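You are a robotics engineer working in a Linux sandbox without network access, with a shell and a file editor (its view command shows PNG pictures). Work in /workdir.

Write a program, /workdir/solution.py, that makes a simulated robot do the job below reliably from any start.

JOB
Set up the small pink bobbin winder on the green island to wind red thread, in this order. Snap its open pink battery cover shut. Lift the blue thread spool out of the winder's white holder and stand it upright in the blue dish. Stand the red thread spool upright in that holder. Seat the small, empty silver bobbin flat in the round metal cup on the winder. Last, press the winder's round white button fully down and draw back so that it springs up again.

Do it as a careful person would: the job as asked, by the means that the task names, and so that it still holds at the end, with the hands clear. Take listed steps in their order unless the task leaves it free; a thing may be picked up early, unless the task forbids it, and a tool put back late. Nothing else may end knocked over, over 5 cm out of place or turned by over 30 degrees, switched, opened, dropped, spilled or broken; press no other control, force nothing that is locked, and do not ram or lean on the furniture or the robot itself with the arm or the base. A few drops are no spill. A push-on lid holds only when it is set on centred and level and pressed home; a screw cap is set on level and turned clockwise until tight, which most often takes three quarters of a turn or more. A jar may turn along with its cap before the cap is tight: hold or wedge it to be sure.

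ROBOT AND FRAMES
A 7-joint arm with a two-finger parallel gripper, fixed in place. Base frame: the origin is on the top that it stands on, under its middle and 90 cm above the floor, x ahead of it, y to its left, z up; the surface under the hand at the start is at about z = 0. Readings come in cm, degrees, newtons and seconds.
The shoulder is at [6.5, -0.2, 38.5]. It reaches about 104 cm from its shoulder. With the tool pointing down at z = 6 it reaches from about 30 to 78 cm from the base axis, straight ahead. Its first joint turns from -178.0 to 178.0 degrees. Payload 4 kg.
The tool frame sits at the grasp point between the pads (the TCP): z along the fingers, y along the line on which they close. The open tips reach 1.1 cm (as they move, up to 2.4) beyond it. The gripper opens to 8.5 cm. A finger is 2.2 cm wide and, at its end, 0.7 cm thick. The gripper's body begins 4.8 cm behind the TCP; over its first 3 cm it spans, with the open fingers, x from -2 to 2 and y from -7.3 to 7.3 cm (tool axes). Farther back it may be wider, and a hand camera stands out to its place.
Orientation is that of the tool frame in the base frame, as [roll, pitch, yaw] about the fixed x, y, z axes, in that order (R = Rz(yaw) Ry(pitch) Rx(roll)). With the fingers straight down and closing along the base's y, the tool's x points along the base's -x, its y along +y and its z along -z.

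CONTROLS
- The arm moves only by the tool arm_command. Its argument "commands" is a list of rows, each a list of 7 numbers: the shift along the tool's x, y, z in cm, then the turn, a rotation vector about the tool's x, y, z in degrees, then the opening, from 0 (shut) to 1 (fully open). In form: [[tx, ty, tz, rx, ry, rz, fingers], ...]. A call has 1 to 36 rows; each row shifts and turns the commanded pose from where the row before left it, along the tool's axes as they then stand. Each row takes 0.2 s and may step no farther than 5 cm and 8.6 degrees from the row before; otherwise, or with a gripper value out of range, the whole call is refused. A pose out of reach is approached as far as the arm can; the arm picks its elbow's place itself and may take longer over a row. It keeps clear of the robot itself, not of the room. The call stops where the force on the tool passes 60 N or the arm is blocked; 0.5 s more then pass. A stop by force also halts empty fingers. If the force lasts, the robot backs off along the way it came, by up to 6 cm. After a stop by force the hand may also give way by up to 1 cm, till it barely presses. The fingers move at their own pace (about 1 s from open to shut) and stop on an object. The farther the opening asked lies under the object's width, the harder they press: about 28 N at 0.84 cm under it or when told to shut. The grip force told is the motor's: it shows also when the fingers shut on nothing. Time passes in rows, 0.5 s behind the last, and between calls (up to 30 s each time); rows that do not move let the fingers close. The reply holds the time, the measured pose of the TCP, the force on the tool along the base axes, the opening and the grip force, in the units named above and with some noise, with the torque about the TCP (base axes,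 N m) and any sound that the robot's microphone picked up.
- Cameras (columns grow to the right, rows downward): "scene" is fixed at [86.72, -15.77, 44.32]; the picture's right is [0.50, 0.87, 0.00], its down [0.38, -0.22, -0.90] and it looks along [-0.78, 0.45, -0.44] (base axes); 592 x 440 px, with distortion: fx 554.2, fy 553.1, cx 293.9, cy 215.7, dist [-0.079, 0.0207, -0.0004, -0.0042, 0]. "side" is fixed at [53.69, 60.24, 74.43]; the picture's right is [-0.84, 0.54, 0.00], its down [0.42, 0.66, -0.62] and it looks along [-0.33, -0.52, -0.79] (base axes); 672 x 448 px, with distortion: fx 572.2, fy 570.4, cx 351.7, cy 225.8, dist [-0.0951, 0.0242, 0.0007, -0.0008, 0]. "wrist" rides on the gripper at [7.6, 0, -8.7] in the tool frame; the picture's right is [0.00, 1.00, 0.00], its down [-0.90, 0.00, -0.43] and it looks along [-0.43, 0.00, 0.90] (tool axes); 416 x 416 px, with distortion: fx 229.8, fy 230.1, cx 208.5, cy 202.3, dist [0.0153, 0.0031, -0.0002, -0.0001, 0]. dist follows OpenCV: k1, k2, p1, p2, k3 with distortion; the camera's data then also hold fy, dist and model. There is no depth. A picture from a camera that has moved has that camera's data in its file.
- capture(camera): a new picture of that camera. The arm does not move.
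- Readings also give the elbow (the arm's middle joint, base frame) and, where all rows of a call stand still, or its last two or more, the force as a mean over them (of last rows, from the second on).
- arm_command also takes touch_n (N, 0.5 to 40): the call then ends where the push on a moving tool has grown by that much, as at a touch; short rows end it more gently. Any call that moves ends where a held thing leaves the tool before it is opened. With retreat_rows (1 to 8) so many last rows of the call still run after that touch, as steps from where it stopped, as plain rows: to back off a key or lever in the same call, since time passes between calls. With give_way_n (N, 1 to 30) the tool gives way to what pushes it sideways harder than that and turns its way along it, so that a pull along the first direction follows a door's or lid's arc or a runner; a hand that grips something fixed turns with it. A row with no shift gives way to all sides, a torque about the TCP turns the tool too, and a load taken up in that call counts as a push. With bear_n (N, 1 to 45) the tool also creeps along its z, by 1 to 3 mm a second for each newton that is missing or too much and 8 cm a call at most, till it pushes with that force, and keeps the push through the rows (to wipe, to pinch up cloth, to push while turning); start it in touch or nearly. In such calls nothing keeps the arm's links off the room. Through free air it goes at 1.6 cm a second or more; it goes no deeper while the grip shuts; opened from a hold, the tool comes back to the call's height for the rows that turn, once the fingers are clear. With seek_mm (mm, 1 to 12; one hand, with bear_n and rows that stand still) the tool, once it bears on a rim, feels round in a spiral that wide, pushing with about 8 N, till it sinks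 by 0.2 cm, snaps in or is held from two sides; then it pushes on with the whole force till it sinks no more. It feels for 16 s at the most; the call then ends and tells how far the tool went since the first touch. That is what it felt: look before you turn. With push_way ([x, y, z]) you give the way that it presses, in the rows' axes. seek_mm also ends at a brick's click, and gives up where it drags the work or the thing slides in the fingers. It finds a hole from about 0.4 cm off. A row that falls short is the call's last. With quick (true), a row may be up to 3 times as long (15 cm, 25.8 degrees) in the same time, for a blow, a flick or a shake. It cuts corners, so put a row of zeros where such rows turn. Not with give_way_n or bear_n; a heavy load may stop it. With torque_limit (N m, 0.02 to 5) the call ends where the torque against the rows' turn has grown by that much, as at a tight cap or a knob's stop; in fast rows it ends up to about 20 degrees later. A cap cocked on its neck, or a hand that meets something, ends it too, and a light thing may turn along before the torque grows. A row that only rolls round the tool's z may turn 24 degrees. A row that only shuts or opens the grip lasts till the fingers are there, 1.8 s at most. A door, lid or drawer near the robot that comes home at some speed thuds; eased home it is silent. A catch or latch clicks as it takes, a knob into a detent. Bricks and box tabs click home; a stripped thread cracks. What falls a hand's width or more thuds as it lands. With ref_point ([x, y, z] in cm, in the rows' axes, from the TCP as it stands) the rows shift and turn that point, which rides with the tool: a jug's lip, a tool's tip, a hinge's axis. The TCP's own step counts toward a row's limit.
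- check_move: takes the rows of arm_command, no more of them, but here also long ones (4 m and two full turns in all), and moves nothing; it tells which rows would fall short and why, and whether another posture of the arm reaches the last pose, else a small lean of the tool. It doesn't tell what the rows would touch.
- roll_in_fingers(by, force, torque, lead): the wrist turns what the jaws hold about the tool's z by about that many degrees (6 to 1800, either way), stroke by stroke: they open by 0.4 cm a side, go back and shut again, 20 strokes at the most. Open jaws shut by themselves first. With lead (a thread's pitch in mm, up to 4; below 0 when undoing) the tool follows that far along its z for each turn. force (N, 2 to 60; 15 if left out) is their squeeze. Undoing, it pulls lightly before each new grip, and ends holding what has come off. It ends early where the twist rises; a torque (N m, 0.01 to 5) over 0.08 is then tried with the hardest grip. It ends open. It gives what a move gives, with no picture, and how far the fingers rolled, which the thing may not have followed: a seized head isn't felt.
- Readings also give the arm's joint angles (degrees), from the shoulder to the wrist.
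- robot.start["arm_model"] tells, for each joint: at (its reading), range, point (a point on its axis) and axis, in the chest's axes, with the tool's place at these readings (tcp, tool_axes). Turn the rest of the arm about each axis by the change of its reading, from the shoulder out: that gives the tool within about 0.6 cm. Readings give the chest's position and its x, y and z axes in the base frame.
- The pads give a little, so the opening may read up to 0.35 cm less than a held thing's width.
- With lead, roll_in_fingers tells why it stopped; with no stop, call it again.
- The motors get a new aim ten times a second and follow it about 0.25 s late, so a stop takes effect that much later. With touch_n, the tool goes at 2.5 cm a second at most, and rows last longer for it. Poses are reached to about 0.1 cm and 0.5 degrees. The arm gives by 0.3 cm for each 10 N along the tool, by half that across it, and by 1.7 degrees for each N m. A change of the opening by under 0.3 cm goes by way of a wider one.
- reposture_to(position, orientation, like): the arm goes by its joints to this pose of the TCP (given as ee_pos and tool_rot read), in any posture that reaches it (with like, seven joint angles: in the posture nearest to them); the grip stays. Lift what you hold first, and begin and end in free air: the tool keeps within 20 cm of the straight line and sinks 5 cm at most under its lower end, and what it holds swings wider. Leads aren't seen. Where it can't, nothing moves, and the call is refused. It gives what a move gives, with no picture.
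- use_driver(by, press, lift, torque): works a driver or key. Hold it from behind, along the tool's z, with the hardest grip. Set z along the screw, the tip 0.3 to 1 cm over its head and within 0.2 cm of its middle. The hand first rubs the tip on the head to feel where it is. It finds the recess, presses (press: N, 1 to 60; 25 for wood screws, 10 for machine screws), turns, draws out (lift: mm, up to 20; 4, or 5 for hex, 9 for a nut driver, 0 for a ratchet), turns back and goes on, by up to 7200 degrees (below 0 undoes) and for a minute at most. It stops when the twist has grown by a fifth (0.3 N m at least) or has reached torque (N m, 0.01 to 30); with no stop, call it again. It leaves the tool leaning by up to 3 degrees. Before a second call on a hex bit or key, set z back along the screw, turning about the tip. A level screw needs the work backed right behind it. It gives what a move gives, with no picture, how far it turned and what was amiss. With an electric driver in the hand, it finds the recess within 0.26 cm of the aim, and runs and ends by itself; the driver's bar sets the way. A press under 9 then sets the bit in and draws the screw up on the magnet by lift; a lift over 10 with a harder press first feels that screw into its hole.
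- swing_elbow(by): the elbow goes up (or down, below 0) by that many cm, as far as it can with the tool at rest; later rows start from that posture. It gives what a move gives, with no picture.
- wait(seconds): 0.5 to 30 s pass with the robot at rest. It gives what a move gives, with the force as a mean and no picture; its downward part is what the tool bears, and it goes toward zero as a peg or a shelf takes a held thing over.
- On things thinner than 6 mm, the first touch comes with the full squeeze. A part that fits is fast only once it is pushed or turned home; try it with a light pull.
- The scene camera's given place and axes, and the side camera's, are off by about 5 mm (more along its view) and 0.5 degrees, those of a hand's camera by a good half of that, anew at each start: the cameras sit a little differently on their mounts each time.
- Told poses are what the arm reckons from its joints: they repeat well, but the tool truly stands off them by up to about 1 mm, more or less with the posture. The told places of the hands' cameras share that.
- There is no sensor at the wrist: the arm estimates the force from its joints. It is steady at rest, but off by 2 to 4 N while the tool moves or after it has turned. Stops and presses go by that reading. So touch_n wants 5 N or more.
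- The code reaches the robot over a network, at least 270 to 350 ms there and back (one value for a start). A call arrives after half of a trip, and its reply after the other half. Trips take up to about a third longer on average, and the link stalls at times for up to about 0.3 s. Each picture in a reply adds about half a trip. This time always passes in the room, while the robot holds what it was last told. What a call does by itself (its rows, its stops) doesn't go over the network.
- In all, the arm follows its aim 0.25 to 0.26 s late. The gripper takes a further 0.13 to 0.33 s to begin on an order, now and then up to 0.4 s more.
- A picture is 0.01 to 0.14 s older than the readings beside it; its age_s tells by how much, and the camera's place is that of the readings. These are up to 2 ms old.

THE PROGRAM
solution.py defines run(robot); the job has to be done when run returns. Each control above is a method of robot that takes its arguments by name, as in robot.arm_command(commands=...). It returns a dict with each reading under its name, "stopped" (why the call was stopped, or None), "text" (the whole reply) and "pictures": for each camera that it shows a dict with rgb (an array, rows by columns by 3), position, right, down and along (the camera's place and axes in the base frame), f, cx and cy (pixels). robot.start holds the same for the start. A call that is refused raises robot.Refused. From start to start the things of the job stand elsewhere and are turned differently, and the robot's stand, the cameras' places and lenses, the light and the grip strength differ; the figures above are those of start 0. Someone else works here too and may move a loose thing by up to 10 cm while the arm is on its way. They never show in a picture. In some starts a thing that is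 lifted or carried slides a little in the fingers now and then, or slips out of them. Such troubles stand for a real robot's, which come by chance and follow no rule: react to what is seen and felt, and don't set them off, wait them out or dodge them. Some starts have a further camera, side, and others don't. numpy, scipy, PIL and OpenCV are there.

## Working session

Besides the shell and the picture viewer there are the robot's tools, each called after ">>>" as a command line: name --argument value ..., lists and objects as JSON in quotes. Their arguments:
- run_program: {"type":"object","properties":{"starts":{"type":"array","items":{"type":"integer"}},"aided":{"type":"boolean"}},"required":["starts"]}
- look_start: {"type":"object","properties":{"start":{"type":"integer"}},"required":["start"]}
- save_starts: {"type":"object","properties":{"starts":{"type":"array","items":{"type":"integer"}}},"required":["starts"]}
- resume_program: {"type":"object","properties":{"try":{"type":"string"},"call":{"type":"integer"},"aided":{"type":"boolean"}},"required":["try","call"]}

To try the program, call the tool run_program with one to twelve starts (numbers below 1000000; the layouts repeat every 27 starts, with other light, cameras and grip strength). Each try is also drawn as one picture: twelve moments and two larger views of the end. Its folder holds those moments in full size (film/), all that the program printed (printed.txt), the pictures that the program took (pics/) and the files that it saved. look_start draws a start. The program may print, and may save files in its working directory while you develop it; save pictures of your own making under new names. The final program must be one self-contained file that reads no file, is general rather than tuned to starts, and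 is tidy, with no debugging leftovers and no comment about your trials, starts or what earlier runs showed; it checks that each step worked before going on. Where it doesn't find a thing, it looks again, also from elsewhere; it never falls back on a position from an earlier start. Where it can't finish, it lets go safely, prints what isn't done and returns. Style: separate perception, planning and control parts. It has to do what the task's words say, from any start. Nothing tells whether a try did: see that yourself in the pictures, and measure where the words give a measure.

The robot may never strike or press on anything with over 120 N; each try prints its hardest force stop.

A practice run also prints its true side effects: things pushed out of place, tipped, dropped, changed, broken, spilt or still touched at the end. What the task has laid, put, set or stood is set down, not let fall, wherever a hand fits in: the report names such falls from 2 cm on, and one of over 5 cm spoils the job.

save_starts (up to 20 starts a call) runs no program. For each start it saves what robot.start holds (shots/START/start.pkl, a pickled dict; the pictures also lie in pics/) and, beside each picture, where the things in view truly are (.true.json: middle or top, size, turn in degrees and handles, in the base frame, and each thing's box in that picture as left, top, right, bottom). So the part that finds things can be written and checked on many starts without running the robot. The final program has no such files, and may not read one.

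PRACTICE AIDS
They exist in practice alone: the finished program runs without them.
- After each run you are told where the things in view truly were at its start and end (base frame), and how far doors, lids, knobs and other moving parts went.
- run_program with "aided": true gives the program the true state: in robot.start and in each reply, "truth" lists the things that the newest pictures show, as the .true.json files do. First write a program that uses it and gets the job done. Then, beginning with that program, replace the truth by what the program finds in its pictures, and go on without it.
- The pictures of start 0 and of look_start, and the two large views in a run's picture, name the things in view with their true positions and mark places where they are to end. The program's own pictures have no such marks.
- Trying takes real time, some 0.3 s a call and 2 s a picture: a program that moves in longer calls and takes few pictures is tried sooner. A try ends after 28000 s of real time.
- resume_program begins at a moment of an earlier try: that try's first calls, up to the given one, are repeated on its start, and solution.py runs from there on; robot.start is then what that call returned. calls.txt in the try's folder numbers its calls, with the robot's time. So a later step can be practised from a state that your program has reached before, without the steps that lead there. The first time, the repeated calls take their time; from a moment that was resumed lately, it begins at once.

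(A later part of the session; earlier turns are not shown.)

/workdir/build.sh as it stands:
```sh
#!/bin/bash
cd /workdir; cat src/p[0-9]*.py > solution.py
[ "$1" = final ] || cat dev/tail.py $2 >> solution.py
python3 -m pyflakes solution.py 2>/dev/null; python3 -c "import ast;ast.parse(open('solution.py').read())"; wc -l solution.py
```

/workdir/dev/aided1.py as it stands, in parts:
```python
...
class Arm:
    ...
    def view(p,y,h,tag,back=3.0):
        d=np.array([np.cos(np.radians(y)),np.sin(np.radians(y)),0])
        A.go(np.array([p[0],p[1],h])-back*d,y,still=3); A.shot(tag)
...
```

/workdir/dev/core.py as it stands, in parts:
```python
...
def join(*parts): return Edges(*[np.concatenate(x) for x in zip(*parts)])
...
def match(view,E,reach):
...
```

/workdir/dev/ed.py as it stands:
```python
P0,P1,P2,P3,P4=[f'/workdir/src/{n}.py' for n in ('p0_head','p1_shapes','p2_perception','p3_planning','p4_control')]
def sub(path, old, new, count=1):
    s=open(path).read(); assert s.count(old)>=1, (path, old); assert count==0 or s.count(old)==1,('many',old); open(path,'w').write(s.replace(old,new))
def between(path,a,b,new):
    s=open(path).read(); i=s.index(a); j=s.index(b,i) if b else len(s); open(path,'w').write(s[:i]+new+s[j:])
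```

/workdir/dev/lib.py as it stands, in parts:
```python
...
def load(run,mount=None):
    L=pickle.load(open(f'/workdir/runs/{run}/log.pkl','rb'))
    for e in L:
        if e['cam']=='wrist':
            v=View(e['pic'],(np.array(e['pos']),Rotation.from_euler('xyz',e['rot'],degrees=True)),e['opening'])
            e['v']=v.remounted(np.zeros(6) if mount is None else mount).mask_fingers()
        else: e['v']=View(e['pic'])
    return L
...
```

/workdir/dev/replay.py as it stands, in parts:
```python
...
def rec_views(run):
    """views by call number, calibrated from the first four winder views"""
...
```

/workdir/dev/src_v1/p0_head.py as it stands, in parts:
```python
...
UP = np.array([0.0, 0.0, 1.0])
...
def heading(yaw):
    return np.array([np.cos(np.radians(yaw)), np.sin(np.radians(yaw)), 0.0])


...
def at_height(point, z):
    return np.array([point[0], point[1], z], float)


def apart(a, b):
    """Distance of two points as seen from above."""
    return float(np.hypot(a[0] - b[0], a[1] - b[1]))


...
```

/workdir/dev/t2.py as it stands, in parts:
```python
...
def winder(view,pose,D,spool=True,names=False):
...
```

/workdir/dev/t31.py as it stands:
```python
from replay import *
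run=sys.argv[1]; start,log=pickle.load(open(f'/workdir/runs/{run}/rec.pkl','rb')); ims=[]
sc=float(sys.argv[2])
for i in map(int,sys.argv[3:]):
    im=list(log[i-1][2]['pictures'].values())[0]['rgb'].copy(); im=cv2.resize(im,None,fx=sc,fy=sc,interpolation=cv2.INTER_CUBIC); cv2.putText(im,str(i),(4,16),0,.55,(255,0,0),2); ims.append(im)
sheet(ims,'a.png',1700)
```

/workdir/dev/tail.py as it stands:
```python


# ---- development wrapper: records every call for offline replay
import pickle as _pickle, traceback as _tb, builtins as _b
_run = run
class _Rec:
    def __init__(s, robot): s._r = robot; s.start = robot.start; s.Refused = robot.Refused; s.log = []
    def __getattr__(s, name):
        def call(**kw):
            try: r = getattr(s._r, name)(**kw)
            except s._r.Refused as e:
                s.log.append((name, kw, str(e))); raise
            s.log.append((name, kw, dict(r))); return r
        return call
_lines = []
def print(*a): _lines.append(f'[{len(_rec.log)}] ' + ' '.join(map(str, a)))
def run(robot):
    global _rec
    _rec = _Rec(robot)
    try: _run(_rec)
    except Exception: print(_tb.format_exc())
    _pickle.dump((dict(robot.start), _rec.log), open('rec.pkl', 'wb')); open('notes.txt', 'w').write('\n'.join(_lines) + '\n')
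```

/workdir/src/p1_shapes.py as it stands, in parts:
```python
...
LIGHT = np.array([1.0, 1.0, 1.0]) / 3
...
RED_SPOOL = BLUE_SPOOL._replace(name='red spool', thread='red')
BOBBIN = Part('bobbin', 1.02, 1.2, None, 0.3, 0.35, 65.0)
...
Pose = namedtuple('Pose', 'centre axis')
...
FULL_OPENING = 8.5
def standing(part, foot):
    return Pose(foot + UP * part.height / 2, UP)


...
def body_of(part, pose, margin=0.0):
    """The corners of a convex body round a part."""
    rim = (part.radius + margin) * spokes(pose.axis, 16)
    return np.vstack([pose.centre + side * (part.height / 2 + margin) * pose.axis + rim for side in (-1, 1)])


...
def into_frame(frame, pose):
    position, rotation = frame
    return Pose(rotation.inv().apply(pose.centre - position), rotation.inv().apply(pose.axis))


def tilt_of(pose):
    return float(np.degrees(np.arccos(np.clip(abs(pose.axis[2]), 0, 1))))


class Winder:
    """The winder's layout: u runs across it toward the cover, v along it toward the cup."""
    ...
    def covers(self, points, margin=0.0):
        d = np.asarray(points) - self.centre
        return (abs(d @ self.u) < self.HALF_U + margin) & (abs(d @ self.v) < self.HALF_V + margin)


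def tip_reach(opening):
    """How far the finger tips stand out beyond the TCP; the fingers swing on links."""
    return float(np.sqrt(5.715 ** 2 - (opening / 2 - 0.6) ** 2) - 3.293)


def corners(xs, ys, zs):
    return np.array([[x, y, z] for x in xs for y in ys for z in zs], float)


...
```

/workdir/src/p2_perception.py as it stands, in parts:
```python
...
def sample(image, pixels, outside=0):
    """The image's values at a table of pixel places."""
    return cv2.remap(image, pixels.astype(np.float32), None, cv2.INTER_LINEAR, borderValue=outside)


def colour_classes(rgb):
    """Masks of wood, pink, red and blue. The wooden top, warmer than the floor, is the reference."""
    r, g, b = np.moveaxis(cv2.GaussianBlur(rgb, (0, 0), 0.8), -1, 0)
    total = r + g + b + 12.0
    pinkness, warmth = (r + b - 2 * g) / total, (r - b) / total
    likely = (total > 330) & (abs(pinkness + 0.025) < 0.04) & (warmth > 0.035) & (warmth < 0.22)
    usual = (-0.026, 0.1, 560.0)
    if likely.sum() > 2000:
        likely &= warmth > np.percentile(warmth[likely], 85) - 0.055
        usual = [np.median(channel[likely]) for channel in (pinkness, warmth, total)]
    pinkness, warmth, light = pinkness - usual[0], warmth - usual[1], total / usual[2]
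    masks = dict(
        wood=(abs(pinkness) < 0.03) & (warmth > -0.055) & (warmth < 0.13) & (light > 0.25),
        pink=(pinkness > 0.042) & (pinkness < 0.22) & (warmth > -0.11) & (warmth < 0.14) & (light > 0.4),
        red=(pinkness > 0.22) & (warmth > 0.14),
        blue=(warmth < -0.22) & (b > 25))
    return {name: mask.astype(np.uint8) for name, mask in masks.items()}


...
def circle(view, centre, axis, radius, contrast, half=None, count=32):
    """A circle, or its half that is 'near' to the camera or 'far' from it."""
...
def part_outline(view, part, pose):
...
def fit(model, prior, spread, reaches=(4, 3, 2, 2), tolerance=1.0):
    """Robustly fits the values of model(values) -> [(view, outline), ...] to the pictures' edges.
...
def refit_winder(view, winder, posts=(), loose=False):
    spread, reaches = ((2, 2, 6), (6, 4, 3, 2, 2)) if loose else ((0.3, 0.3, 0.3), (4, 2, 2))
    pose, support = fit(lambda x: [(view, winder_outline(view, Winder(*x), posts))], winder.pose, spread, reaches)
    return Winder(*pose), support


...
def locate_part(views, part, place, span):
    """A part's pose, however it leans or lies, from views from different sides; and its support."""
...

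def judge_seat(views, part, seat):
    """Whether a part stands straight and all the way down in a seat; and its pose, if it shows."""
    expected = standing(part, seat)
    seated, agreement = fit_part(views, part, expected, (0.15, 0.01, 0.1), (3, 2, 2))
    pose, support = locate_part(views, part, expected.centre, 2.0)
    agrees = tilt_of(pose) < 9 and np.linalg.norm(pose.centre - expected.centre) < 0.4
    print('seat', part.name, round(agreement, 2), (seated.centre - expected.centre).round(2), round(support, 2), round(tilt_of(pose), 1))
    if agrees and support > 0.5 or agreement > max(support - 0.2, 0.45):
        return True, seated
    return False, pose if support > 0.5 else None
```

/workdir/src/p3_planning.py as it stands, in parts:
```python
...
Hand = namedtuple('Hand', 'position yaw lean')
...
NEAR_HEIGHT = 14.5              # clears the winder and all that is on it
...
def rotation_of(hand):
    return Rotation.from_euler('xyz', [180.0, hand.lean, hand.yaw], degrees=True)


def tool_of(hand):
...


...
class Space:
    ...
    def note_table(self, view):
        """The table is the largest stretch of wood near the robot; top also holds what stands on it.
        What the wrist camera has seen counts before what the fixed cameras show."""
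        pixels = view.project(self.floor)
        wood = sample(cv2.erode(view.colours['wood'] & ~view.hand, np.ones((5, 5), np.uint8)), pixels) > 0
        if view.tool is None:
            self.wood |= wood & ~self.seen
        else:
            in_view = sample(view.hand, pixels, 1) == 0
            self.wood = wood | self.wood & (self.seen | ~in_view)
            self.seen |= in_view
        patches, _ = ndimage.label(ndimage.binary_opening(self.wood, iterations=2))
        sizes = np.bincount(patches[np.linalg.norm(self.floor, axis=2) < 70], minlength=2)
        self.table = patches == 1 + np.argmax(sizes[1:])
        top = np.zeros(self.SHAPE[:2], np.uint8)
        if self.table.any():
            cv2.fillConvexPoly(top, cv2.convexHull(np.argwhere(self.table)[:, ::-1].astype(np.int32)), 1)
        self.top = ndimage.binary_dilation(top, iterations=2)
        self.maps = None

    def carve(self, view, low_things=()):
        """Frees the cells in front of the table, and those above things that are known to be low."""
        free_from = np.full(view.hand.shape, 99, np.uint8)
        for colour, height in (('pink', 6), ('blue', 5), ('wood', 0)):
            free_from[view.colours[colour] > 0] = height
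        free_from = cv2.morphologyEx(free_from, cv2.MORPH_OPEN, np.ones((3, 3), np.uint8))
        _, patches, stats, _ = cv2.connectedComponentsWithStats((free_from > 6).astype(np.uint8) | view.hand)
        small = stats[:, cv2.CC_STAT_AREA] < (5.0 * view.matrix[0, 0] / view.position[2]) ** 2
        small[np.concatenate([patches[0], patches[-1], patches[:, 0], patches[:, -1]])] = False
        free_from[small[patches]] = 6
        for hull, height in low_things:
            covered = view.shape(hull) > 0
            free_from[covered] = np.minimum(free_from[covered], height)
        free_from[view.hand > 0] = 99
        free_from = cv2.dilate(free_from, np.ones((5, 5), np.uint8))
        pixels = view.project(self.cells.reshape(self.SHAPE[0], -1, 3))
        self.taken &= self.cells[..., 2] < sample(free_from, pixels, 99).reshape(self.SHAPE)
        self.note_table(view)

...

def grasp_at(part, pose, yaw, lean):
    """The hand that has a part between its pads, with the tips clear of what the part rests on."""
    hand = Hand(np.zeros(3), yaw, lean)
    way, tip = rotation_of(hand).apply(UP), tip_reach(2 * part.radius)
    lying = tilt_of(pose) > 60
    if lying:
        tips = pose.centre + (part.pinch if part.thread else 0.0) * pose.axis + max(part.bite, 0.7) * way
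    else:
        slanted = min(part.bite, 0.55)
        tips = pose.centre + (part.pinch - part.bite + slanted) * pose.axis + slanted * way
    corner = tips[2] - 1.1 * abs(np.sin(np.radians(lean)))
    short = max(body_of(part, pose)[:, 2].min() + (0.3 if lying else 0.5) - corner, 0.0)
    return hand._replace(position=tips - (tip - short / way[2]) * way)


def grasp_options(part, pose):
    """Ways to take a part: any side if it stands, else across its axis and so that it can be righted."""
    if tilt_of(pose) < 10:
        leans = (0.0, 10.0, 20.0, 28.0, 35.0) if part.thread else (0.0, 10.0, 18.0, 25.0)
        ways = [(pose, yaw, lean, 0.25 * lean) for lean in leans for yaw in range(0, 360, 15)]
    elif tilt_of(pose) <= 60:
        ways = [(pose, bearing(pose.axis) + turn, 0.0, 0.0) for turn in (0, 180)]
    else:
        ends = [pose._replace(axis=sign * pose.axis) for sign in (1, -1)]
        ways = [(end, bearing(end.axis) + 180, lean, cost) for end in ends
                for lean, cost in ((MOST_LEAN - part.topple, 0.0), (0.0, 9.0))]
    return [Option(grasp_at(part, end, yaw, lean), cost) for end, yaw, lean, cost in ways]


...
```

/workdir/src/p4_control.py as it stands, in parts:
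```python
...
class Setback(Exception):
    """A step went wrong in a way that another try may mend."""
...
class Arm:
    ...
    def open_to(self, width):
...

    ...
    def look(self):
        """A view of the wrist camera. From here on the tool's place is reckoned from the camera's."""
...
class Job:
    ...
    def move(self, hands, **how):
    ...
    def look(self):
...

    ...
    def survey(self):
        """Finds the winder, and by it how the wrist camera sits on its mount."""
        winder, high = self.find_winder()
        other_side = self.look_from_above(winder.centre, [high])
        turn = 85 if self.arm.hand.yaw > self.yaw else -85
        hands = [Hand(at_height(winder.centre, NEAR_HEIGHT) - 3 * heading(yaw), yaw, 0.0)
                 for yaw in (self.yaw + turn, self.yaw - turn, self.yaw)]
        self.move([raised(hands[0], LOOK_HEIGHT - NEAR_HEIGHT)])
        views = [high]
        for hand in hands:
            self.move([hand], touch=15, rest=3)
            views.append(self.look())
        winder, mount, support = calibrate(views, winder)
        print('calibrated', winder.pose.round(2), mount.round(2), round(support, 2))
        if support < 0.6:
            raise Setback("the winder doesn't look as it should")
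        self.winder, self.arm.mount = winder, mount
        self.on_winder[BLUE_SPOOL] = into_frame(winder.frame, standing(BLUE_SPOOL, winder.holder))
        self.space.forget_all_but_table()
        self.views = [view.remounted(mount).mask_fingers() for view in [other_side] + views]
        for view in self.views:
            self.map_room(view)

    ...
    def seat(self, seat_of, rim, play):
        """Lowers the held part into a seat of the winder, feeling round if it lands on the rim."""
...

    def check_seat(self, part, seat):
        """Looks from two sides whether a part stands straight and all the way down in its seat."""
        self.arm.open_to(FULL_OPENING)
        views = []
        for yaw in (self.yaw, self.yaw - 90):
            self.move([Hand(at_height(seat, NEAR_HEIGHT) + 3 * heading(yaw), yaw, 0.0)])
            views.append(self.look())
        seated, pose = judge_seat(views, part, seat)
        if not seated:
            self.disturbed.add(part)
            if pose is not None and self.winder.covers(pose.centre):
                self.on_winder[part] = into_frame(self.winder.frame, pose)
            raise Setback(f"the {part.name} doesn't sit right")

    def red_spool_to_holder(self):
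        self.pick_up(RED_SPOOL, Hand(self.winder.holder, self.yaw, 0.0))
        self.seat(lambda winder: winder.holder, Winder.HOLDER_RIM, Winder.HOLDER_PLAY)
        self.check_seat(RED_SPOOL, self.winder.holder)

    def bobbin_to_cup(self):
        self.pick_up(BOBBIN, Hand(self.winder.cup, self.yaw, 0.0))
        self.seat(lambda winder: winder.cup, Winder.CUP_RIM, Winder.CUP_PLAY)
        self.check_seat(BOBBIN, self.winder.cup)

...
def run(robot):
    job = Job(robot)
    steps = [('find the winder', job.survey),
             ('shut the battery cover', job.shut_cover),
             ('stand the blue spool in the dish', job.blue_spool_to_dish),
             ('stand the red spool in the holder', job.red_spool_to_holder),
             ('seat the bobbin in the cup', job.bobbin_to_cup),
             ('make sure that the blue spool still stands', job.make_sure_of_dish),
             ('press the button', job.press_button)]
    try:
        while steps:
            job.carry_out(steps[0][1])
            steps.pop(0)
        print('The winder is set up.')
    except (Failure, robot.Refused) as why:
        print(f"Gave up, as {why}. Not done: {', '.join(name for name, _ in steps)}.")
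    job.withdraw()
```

View /workdir/dev/a.png

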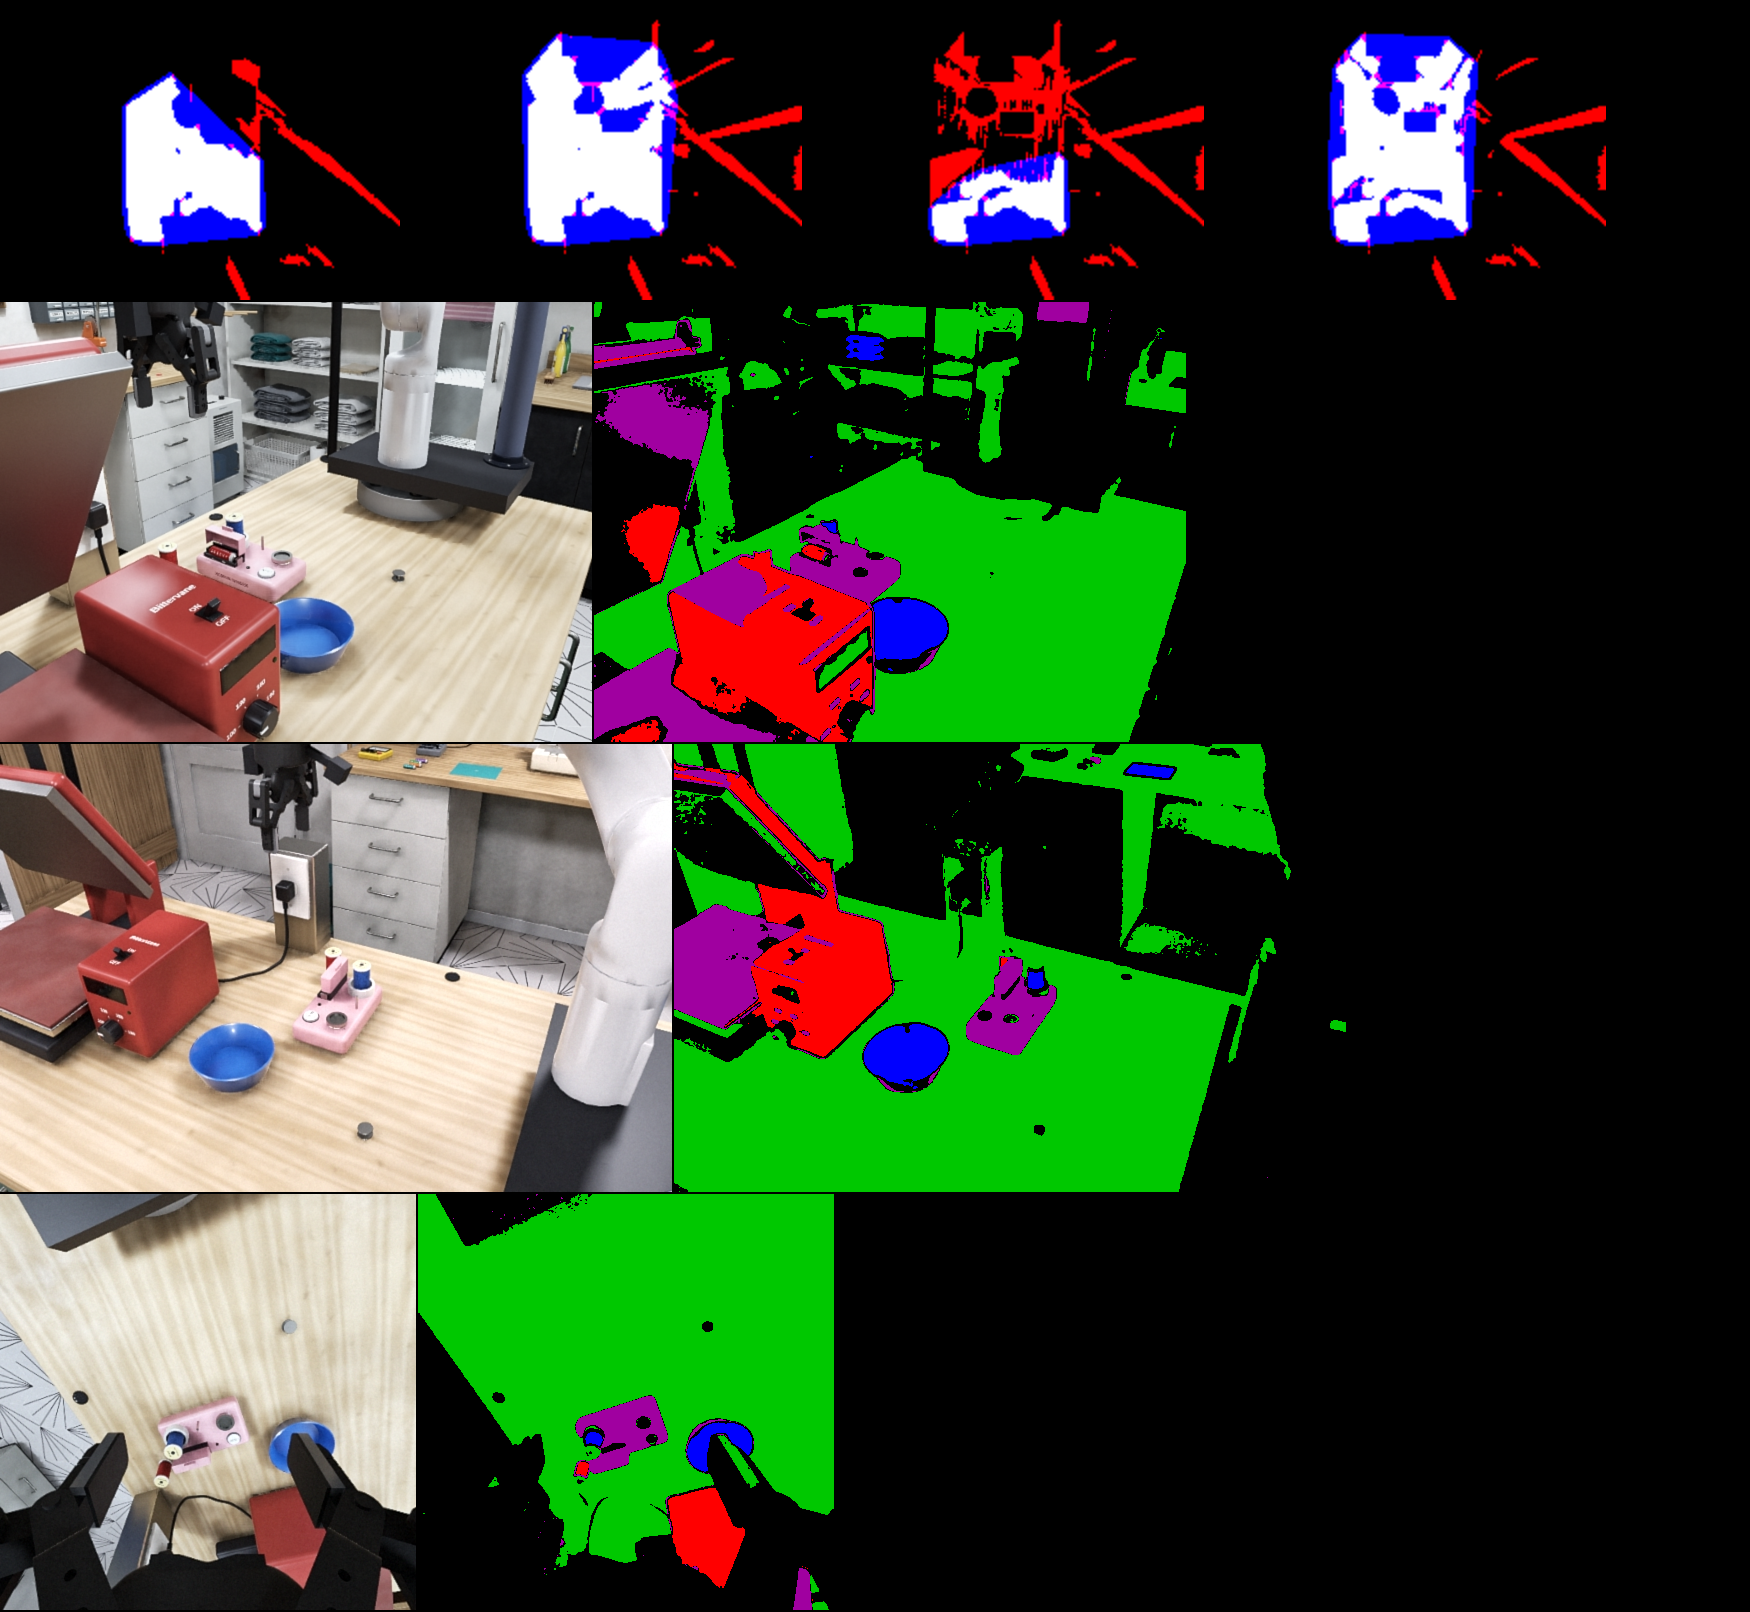

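```bash
cd /workdir && PYTHONPATH=dev python3 - <<'E'
from ed import *
sub(P2,'''"""Masks of wood, pink, red and blue. The''','''"""Masks of wood, pink, red, blue and glare. The''')
sub(P2,"        blue=(warmth < -0.22) & (b > 25))","        blue=(warmth < -0.22) & (b > 25),\n        glare=(r > 248) & (g > 240))")
sub(P3,"in_view = sample(view.hand, pixels, 1) == 0","in_view = sample(view.hand | cv2.dilate(view.colours['glare'], np.ones((5, 5), np.uint8)), pixels, 1) == 0")
between(P3,"        free_from = np.full(view.hand.shape, 99","        small = stats",'''        wood = cv2.morphologyEx(view.colours['wood'], cv2.MORPH_CLOSE, np.ones((3, 3), np.uint8))
        free_from = 99 * (1 - wood)
        _, patches, stats, _ = cv2.connectedComponentsWithStats(1 - wood | view.hand)
''')
between(P2,"def judge_seat(",None,'''def is_seated(views, part, seat, play):
    """Whether a part stands straight and all the way down in a seat. Of the bobbin in its metal cup,
    only the near edge of the top stands out, against the dark gap under it."""
    def outline(view, xy):
        if part.thread:
            return part_outline(view, part, standing(part, at_height(xy, seat[2])))
        return circle(view, at_height(xy, seat[2] + part.height), UP, part.radius, LIGHT, 'near', 48)

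    xy, support = fit(lambda x: [(view, outline(view, x)) for view in views], seat[:2], (play, play), (3, 2, 2))
    print('seat', part.name, round(support, 2), (xy - seat[:2]).round(2))
    return support > 0.5 and apart(xy, seat) < play + 0.15
''')
between(P4,"    def check_seat(","    def red_spool_to_holder",'''    def check_seat(self, part, seat, play):
        """Looks from two sides whether a part stands straight and all the way down in its seat."""
        self.arm.open_to(FULL_OPENING)
        views = []
        for yaw in (self.yaw, self.yaw - 90):
            self.move([Hand(at_height(seat, NEAR_HEIGHT) + 3 * heading(yaw), yaw, 0.0)])
            views.append(self.look())
        if is_seated(views, part, seat, play):
            return
        self.disturbed.add(part)
        pose, support = locate_part(views, part, standing(part, seat).centre, 2.0)
        if support > 0.5 and self.winder.covers(pose.centre):
            self.on_winder[part] = into_frame(self.winder.frame, pose)
        raise Setback(f"the {part.name} doesn't sit right")

''')
sub(P4,"self.check_seat(RED_SPOOL, self.winder.holder)","self.check_seat(RED_SPOOL, self.winder.holder, Winder.HOLDER_PLAY)")
sub(P4,"self.check_seat(BOBBIN, self.winder.cup)","self.check_seat(BOBBIN, self.winder.cup, Winder.CUP_PLAY)")
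between(P3,"def grasp_at(","def grasp_options",'''def grasp_at(part, pose, yaw, lean):
    """The hand that has a part between its pads, with the tips clear of what the part rests on.
    A leaning hand takes the low bobbin with the pads' lower corners."""
    hand = Hand(np.zeros(3), yaw, lean)
    across, _, way = rotation_of(hand).as_matrix().T
    lying = tilt_of(pose) > 60
    if lying:
        tips = pose.centre + (part.pinch if part.thread else 0.0) * pose.axis + max(part.bite, 0.7) * way
    else:
        slanted = min(part.bite, 0.55)
        tips = pose.centre + (part.pinch - part.bite + slanted) * pose.axis + slanted * way
        if part.thread is None:
            tips = tips - min(lean / 25, 0.5) * across
    corner = tips[2] - 1.1 * abs(across[2])
    short = max(body_of(part, pose)[:, 2].min() + (0.3 if lying else 0.5) - corner, 0.0)
    return hand._replace(position=tips - (tip_reach(2 * part.radius) - short / way[2]) * way)


''')
E
cd dev; python3 - <<'E'
from replay import *
import re
np.set_printoptions(suppress=True)
for lean in (0,10,18,25):
    p=standing(BOBBIN,np.zeros(3)); h=grasp_at(BOBBIN,p,0,lean); t=tool_of(h)
    print(lean,'flange contact in tool',into_frame(t,Pose(np.array([0,0,1.12]),UP)).centre.round(2),'tip',round(tip_reach(2.04),2),'corner z',(t[0]+t[1].apply([1.1,0,tip_reach(2.04)])).round(2))
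for run in '014_start28 014_start39 014_start42 014_start49 014_start50 012_start0 012_start4 012_start18'.split():
    V,W=rec_views(run); n=open(f'../runs/{run}/notes.txt').read()
    for name,part in (('red',RED_SPOOL),('bobbin',BOBBIN)):
        m=re.findall(r'\[(\d+)\] seat '+name,n); I=[i for i in V if i<=int(m[0])][-2:]; vs=[V[i] for i in I]; w,_=refit_winder(vs[0],W,loose=True)
        is_seated(vs,part,w.holder if part.thread else w.cup,.22 if part.thread else .13)
    vs=[v for v in V.values() if v.tool and v.tool[0][2]<16][:3]
    print('   empty:',end=' '); is_seated(vs[1:],BOBBIN,W.cup,.13)
E
```

```text
0 flange contact in tool [0.   0.   1.84] tip 2.41 corner z [ 1.1  -0.    0.55]
10 flange contact in tool [0.36 0.   1.91] tip 2.41 corner z [ 0.64 -0.    0.5 ]
18 flange contact in tool [0.43 0.   1.97] tip 2.41 corner z [ 0.5 -0.   0.5]
25 flange contact in tool [0.41 0.   2.05] tip 2.41 corner z [ 0.48 -0.    0.5 ]
seat red spool 0.91 [-0.    0.04]
seat bobbin 0.98 [-0.1   0.04]
   empty: seat bobbin 0.26 [ 0.01 -0.03]
seat red spool 0.91 [-0.03 -0.  ]
seat bobbin 0.88 [0.02 0.06]
   empty: seat bobbin 0.07 [ 0.01 -0.  ]
seat red spool 0.9 [0.02 0.04]
seat bobbin 0.98 [-0.03 -0.04]
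   empty: seat bobbin 0.09 [-0.02  0.03]
seat red spool 0.88 [ 0.02 -0.04]
seat bobbin 0.95 [0.11 0.03]
   empty: seat bobbin 0.2 [0.   0.01]
seat red spool 0.83 [-0.02 -0.07]
seat bobbin 0.9 [0.01 0.03]
   empty: seat bobbin 0.22 [-0.    0.04]
seat red spool 0.83 [-0.03 -0.16]
seat bobbin 1.0 [0.1  0.02]
   empty: seat bobbin 0.12 [-0.01 -0.02]
seat red spool 0.89 [0.03 0.19]
seat bobbin 1.0 [0.   0.07]
   empty: seat bobbin 0.28 [ 0.01 -0.02]
seat red spool 0.9 [-0.12  0.02]
seat bobbin 0.89 [-0.    0.06]
   empty: seat bobbin 0.37 [-0.05  0.03]
```

```bash
cd /workdir && PYTHONPATH=dev python3 - <<'E'
from ed import *
sub(P2,"return support > 0.5 and apart(xy, seat)","return support > 0.58 and apart(xy, seat)")
E
cat > dev/notes.sh <<'E'
#!/bin/bash
# brief notes of a batch: notes.sh NNN
for d in /workdir/runs/$1_start*; do python3 - $d <<'P'
import sys,re,pickle
L=open(sys.argv[1]+'/notes.txt').read().split('\n'); out=[]; mins={}
for l in L:
    m=re.match(r'\[(\d+)\] (held|pre|winder|dish|hover|in dish|calibrated|seat) ?(.*)',l)
    if m:
        k=m[2]; v=re.findall(r'-?\d+\.\d*',m[3]); 
        if k=='calibrated': v=v[-1:]
        v=float(v[0]) if v else 0.; mins[k]=min(mins.get(k,9),v)
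        if k=='held':
            d=[abs(float(x)) for x in re.findall(r'-?\d+\.\d*',m[3])[1:4]]
            if max(d)>0.15: out.append(l)
        if v>=0.55 or k=='dish' and v>.3: continue
    if re.match(r'\[\d+\] seek',l):
        v=re.findall(r'\((\d\.\d+),',l)
        if v and float(v[0])>0.6: continue
        l=l.replace('array','').replace('  ',' ')
    if re.match(r'\[\d+\] room',l):
        v=re.findall(r'\((-?\d+), (\S+), (\S+?)\)',l)
        if v and float(v[0][1])==0 and float(v[0][2])>=1.5: continue
        l=l[:l.index(')')+1]
    if 'stopped' in l and 'Setback' not in l:
        d=[abs(float(x)) for x in re.findall(r'-?\d+\.\d*',l)]
        if max(d)<0.16: continue
    if l and 'button True True' not in l and 'is set up' not in l: out.append(l)
s,_=pickle.load(open(sys.argv[1]+'/rec.pkl','rb'))
print('==',sys.argv[1].split('/')[-1],'OK' if any('is set up' in l for l in L) else 'FAILED','' if 'side' in s['pictures'] else 'no side cam',' '.join(f'{k[:4]} {v}' for k,v in mins.items()))
if out: print('\n'.join(x[:170] for x in out))
P
done
E
./build.sh
```

```text
1710 solution.py
```

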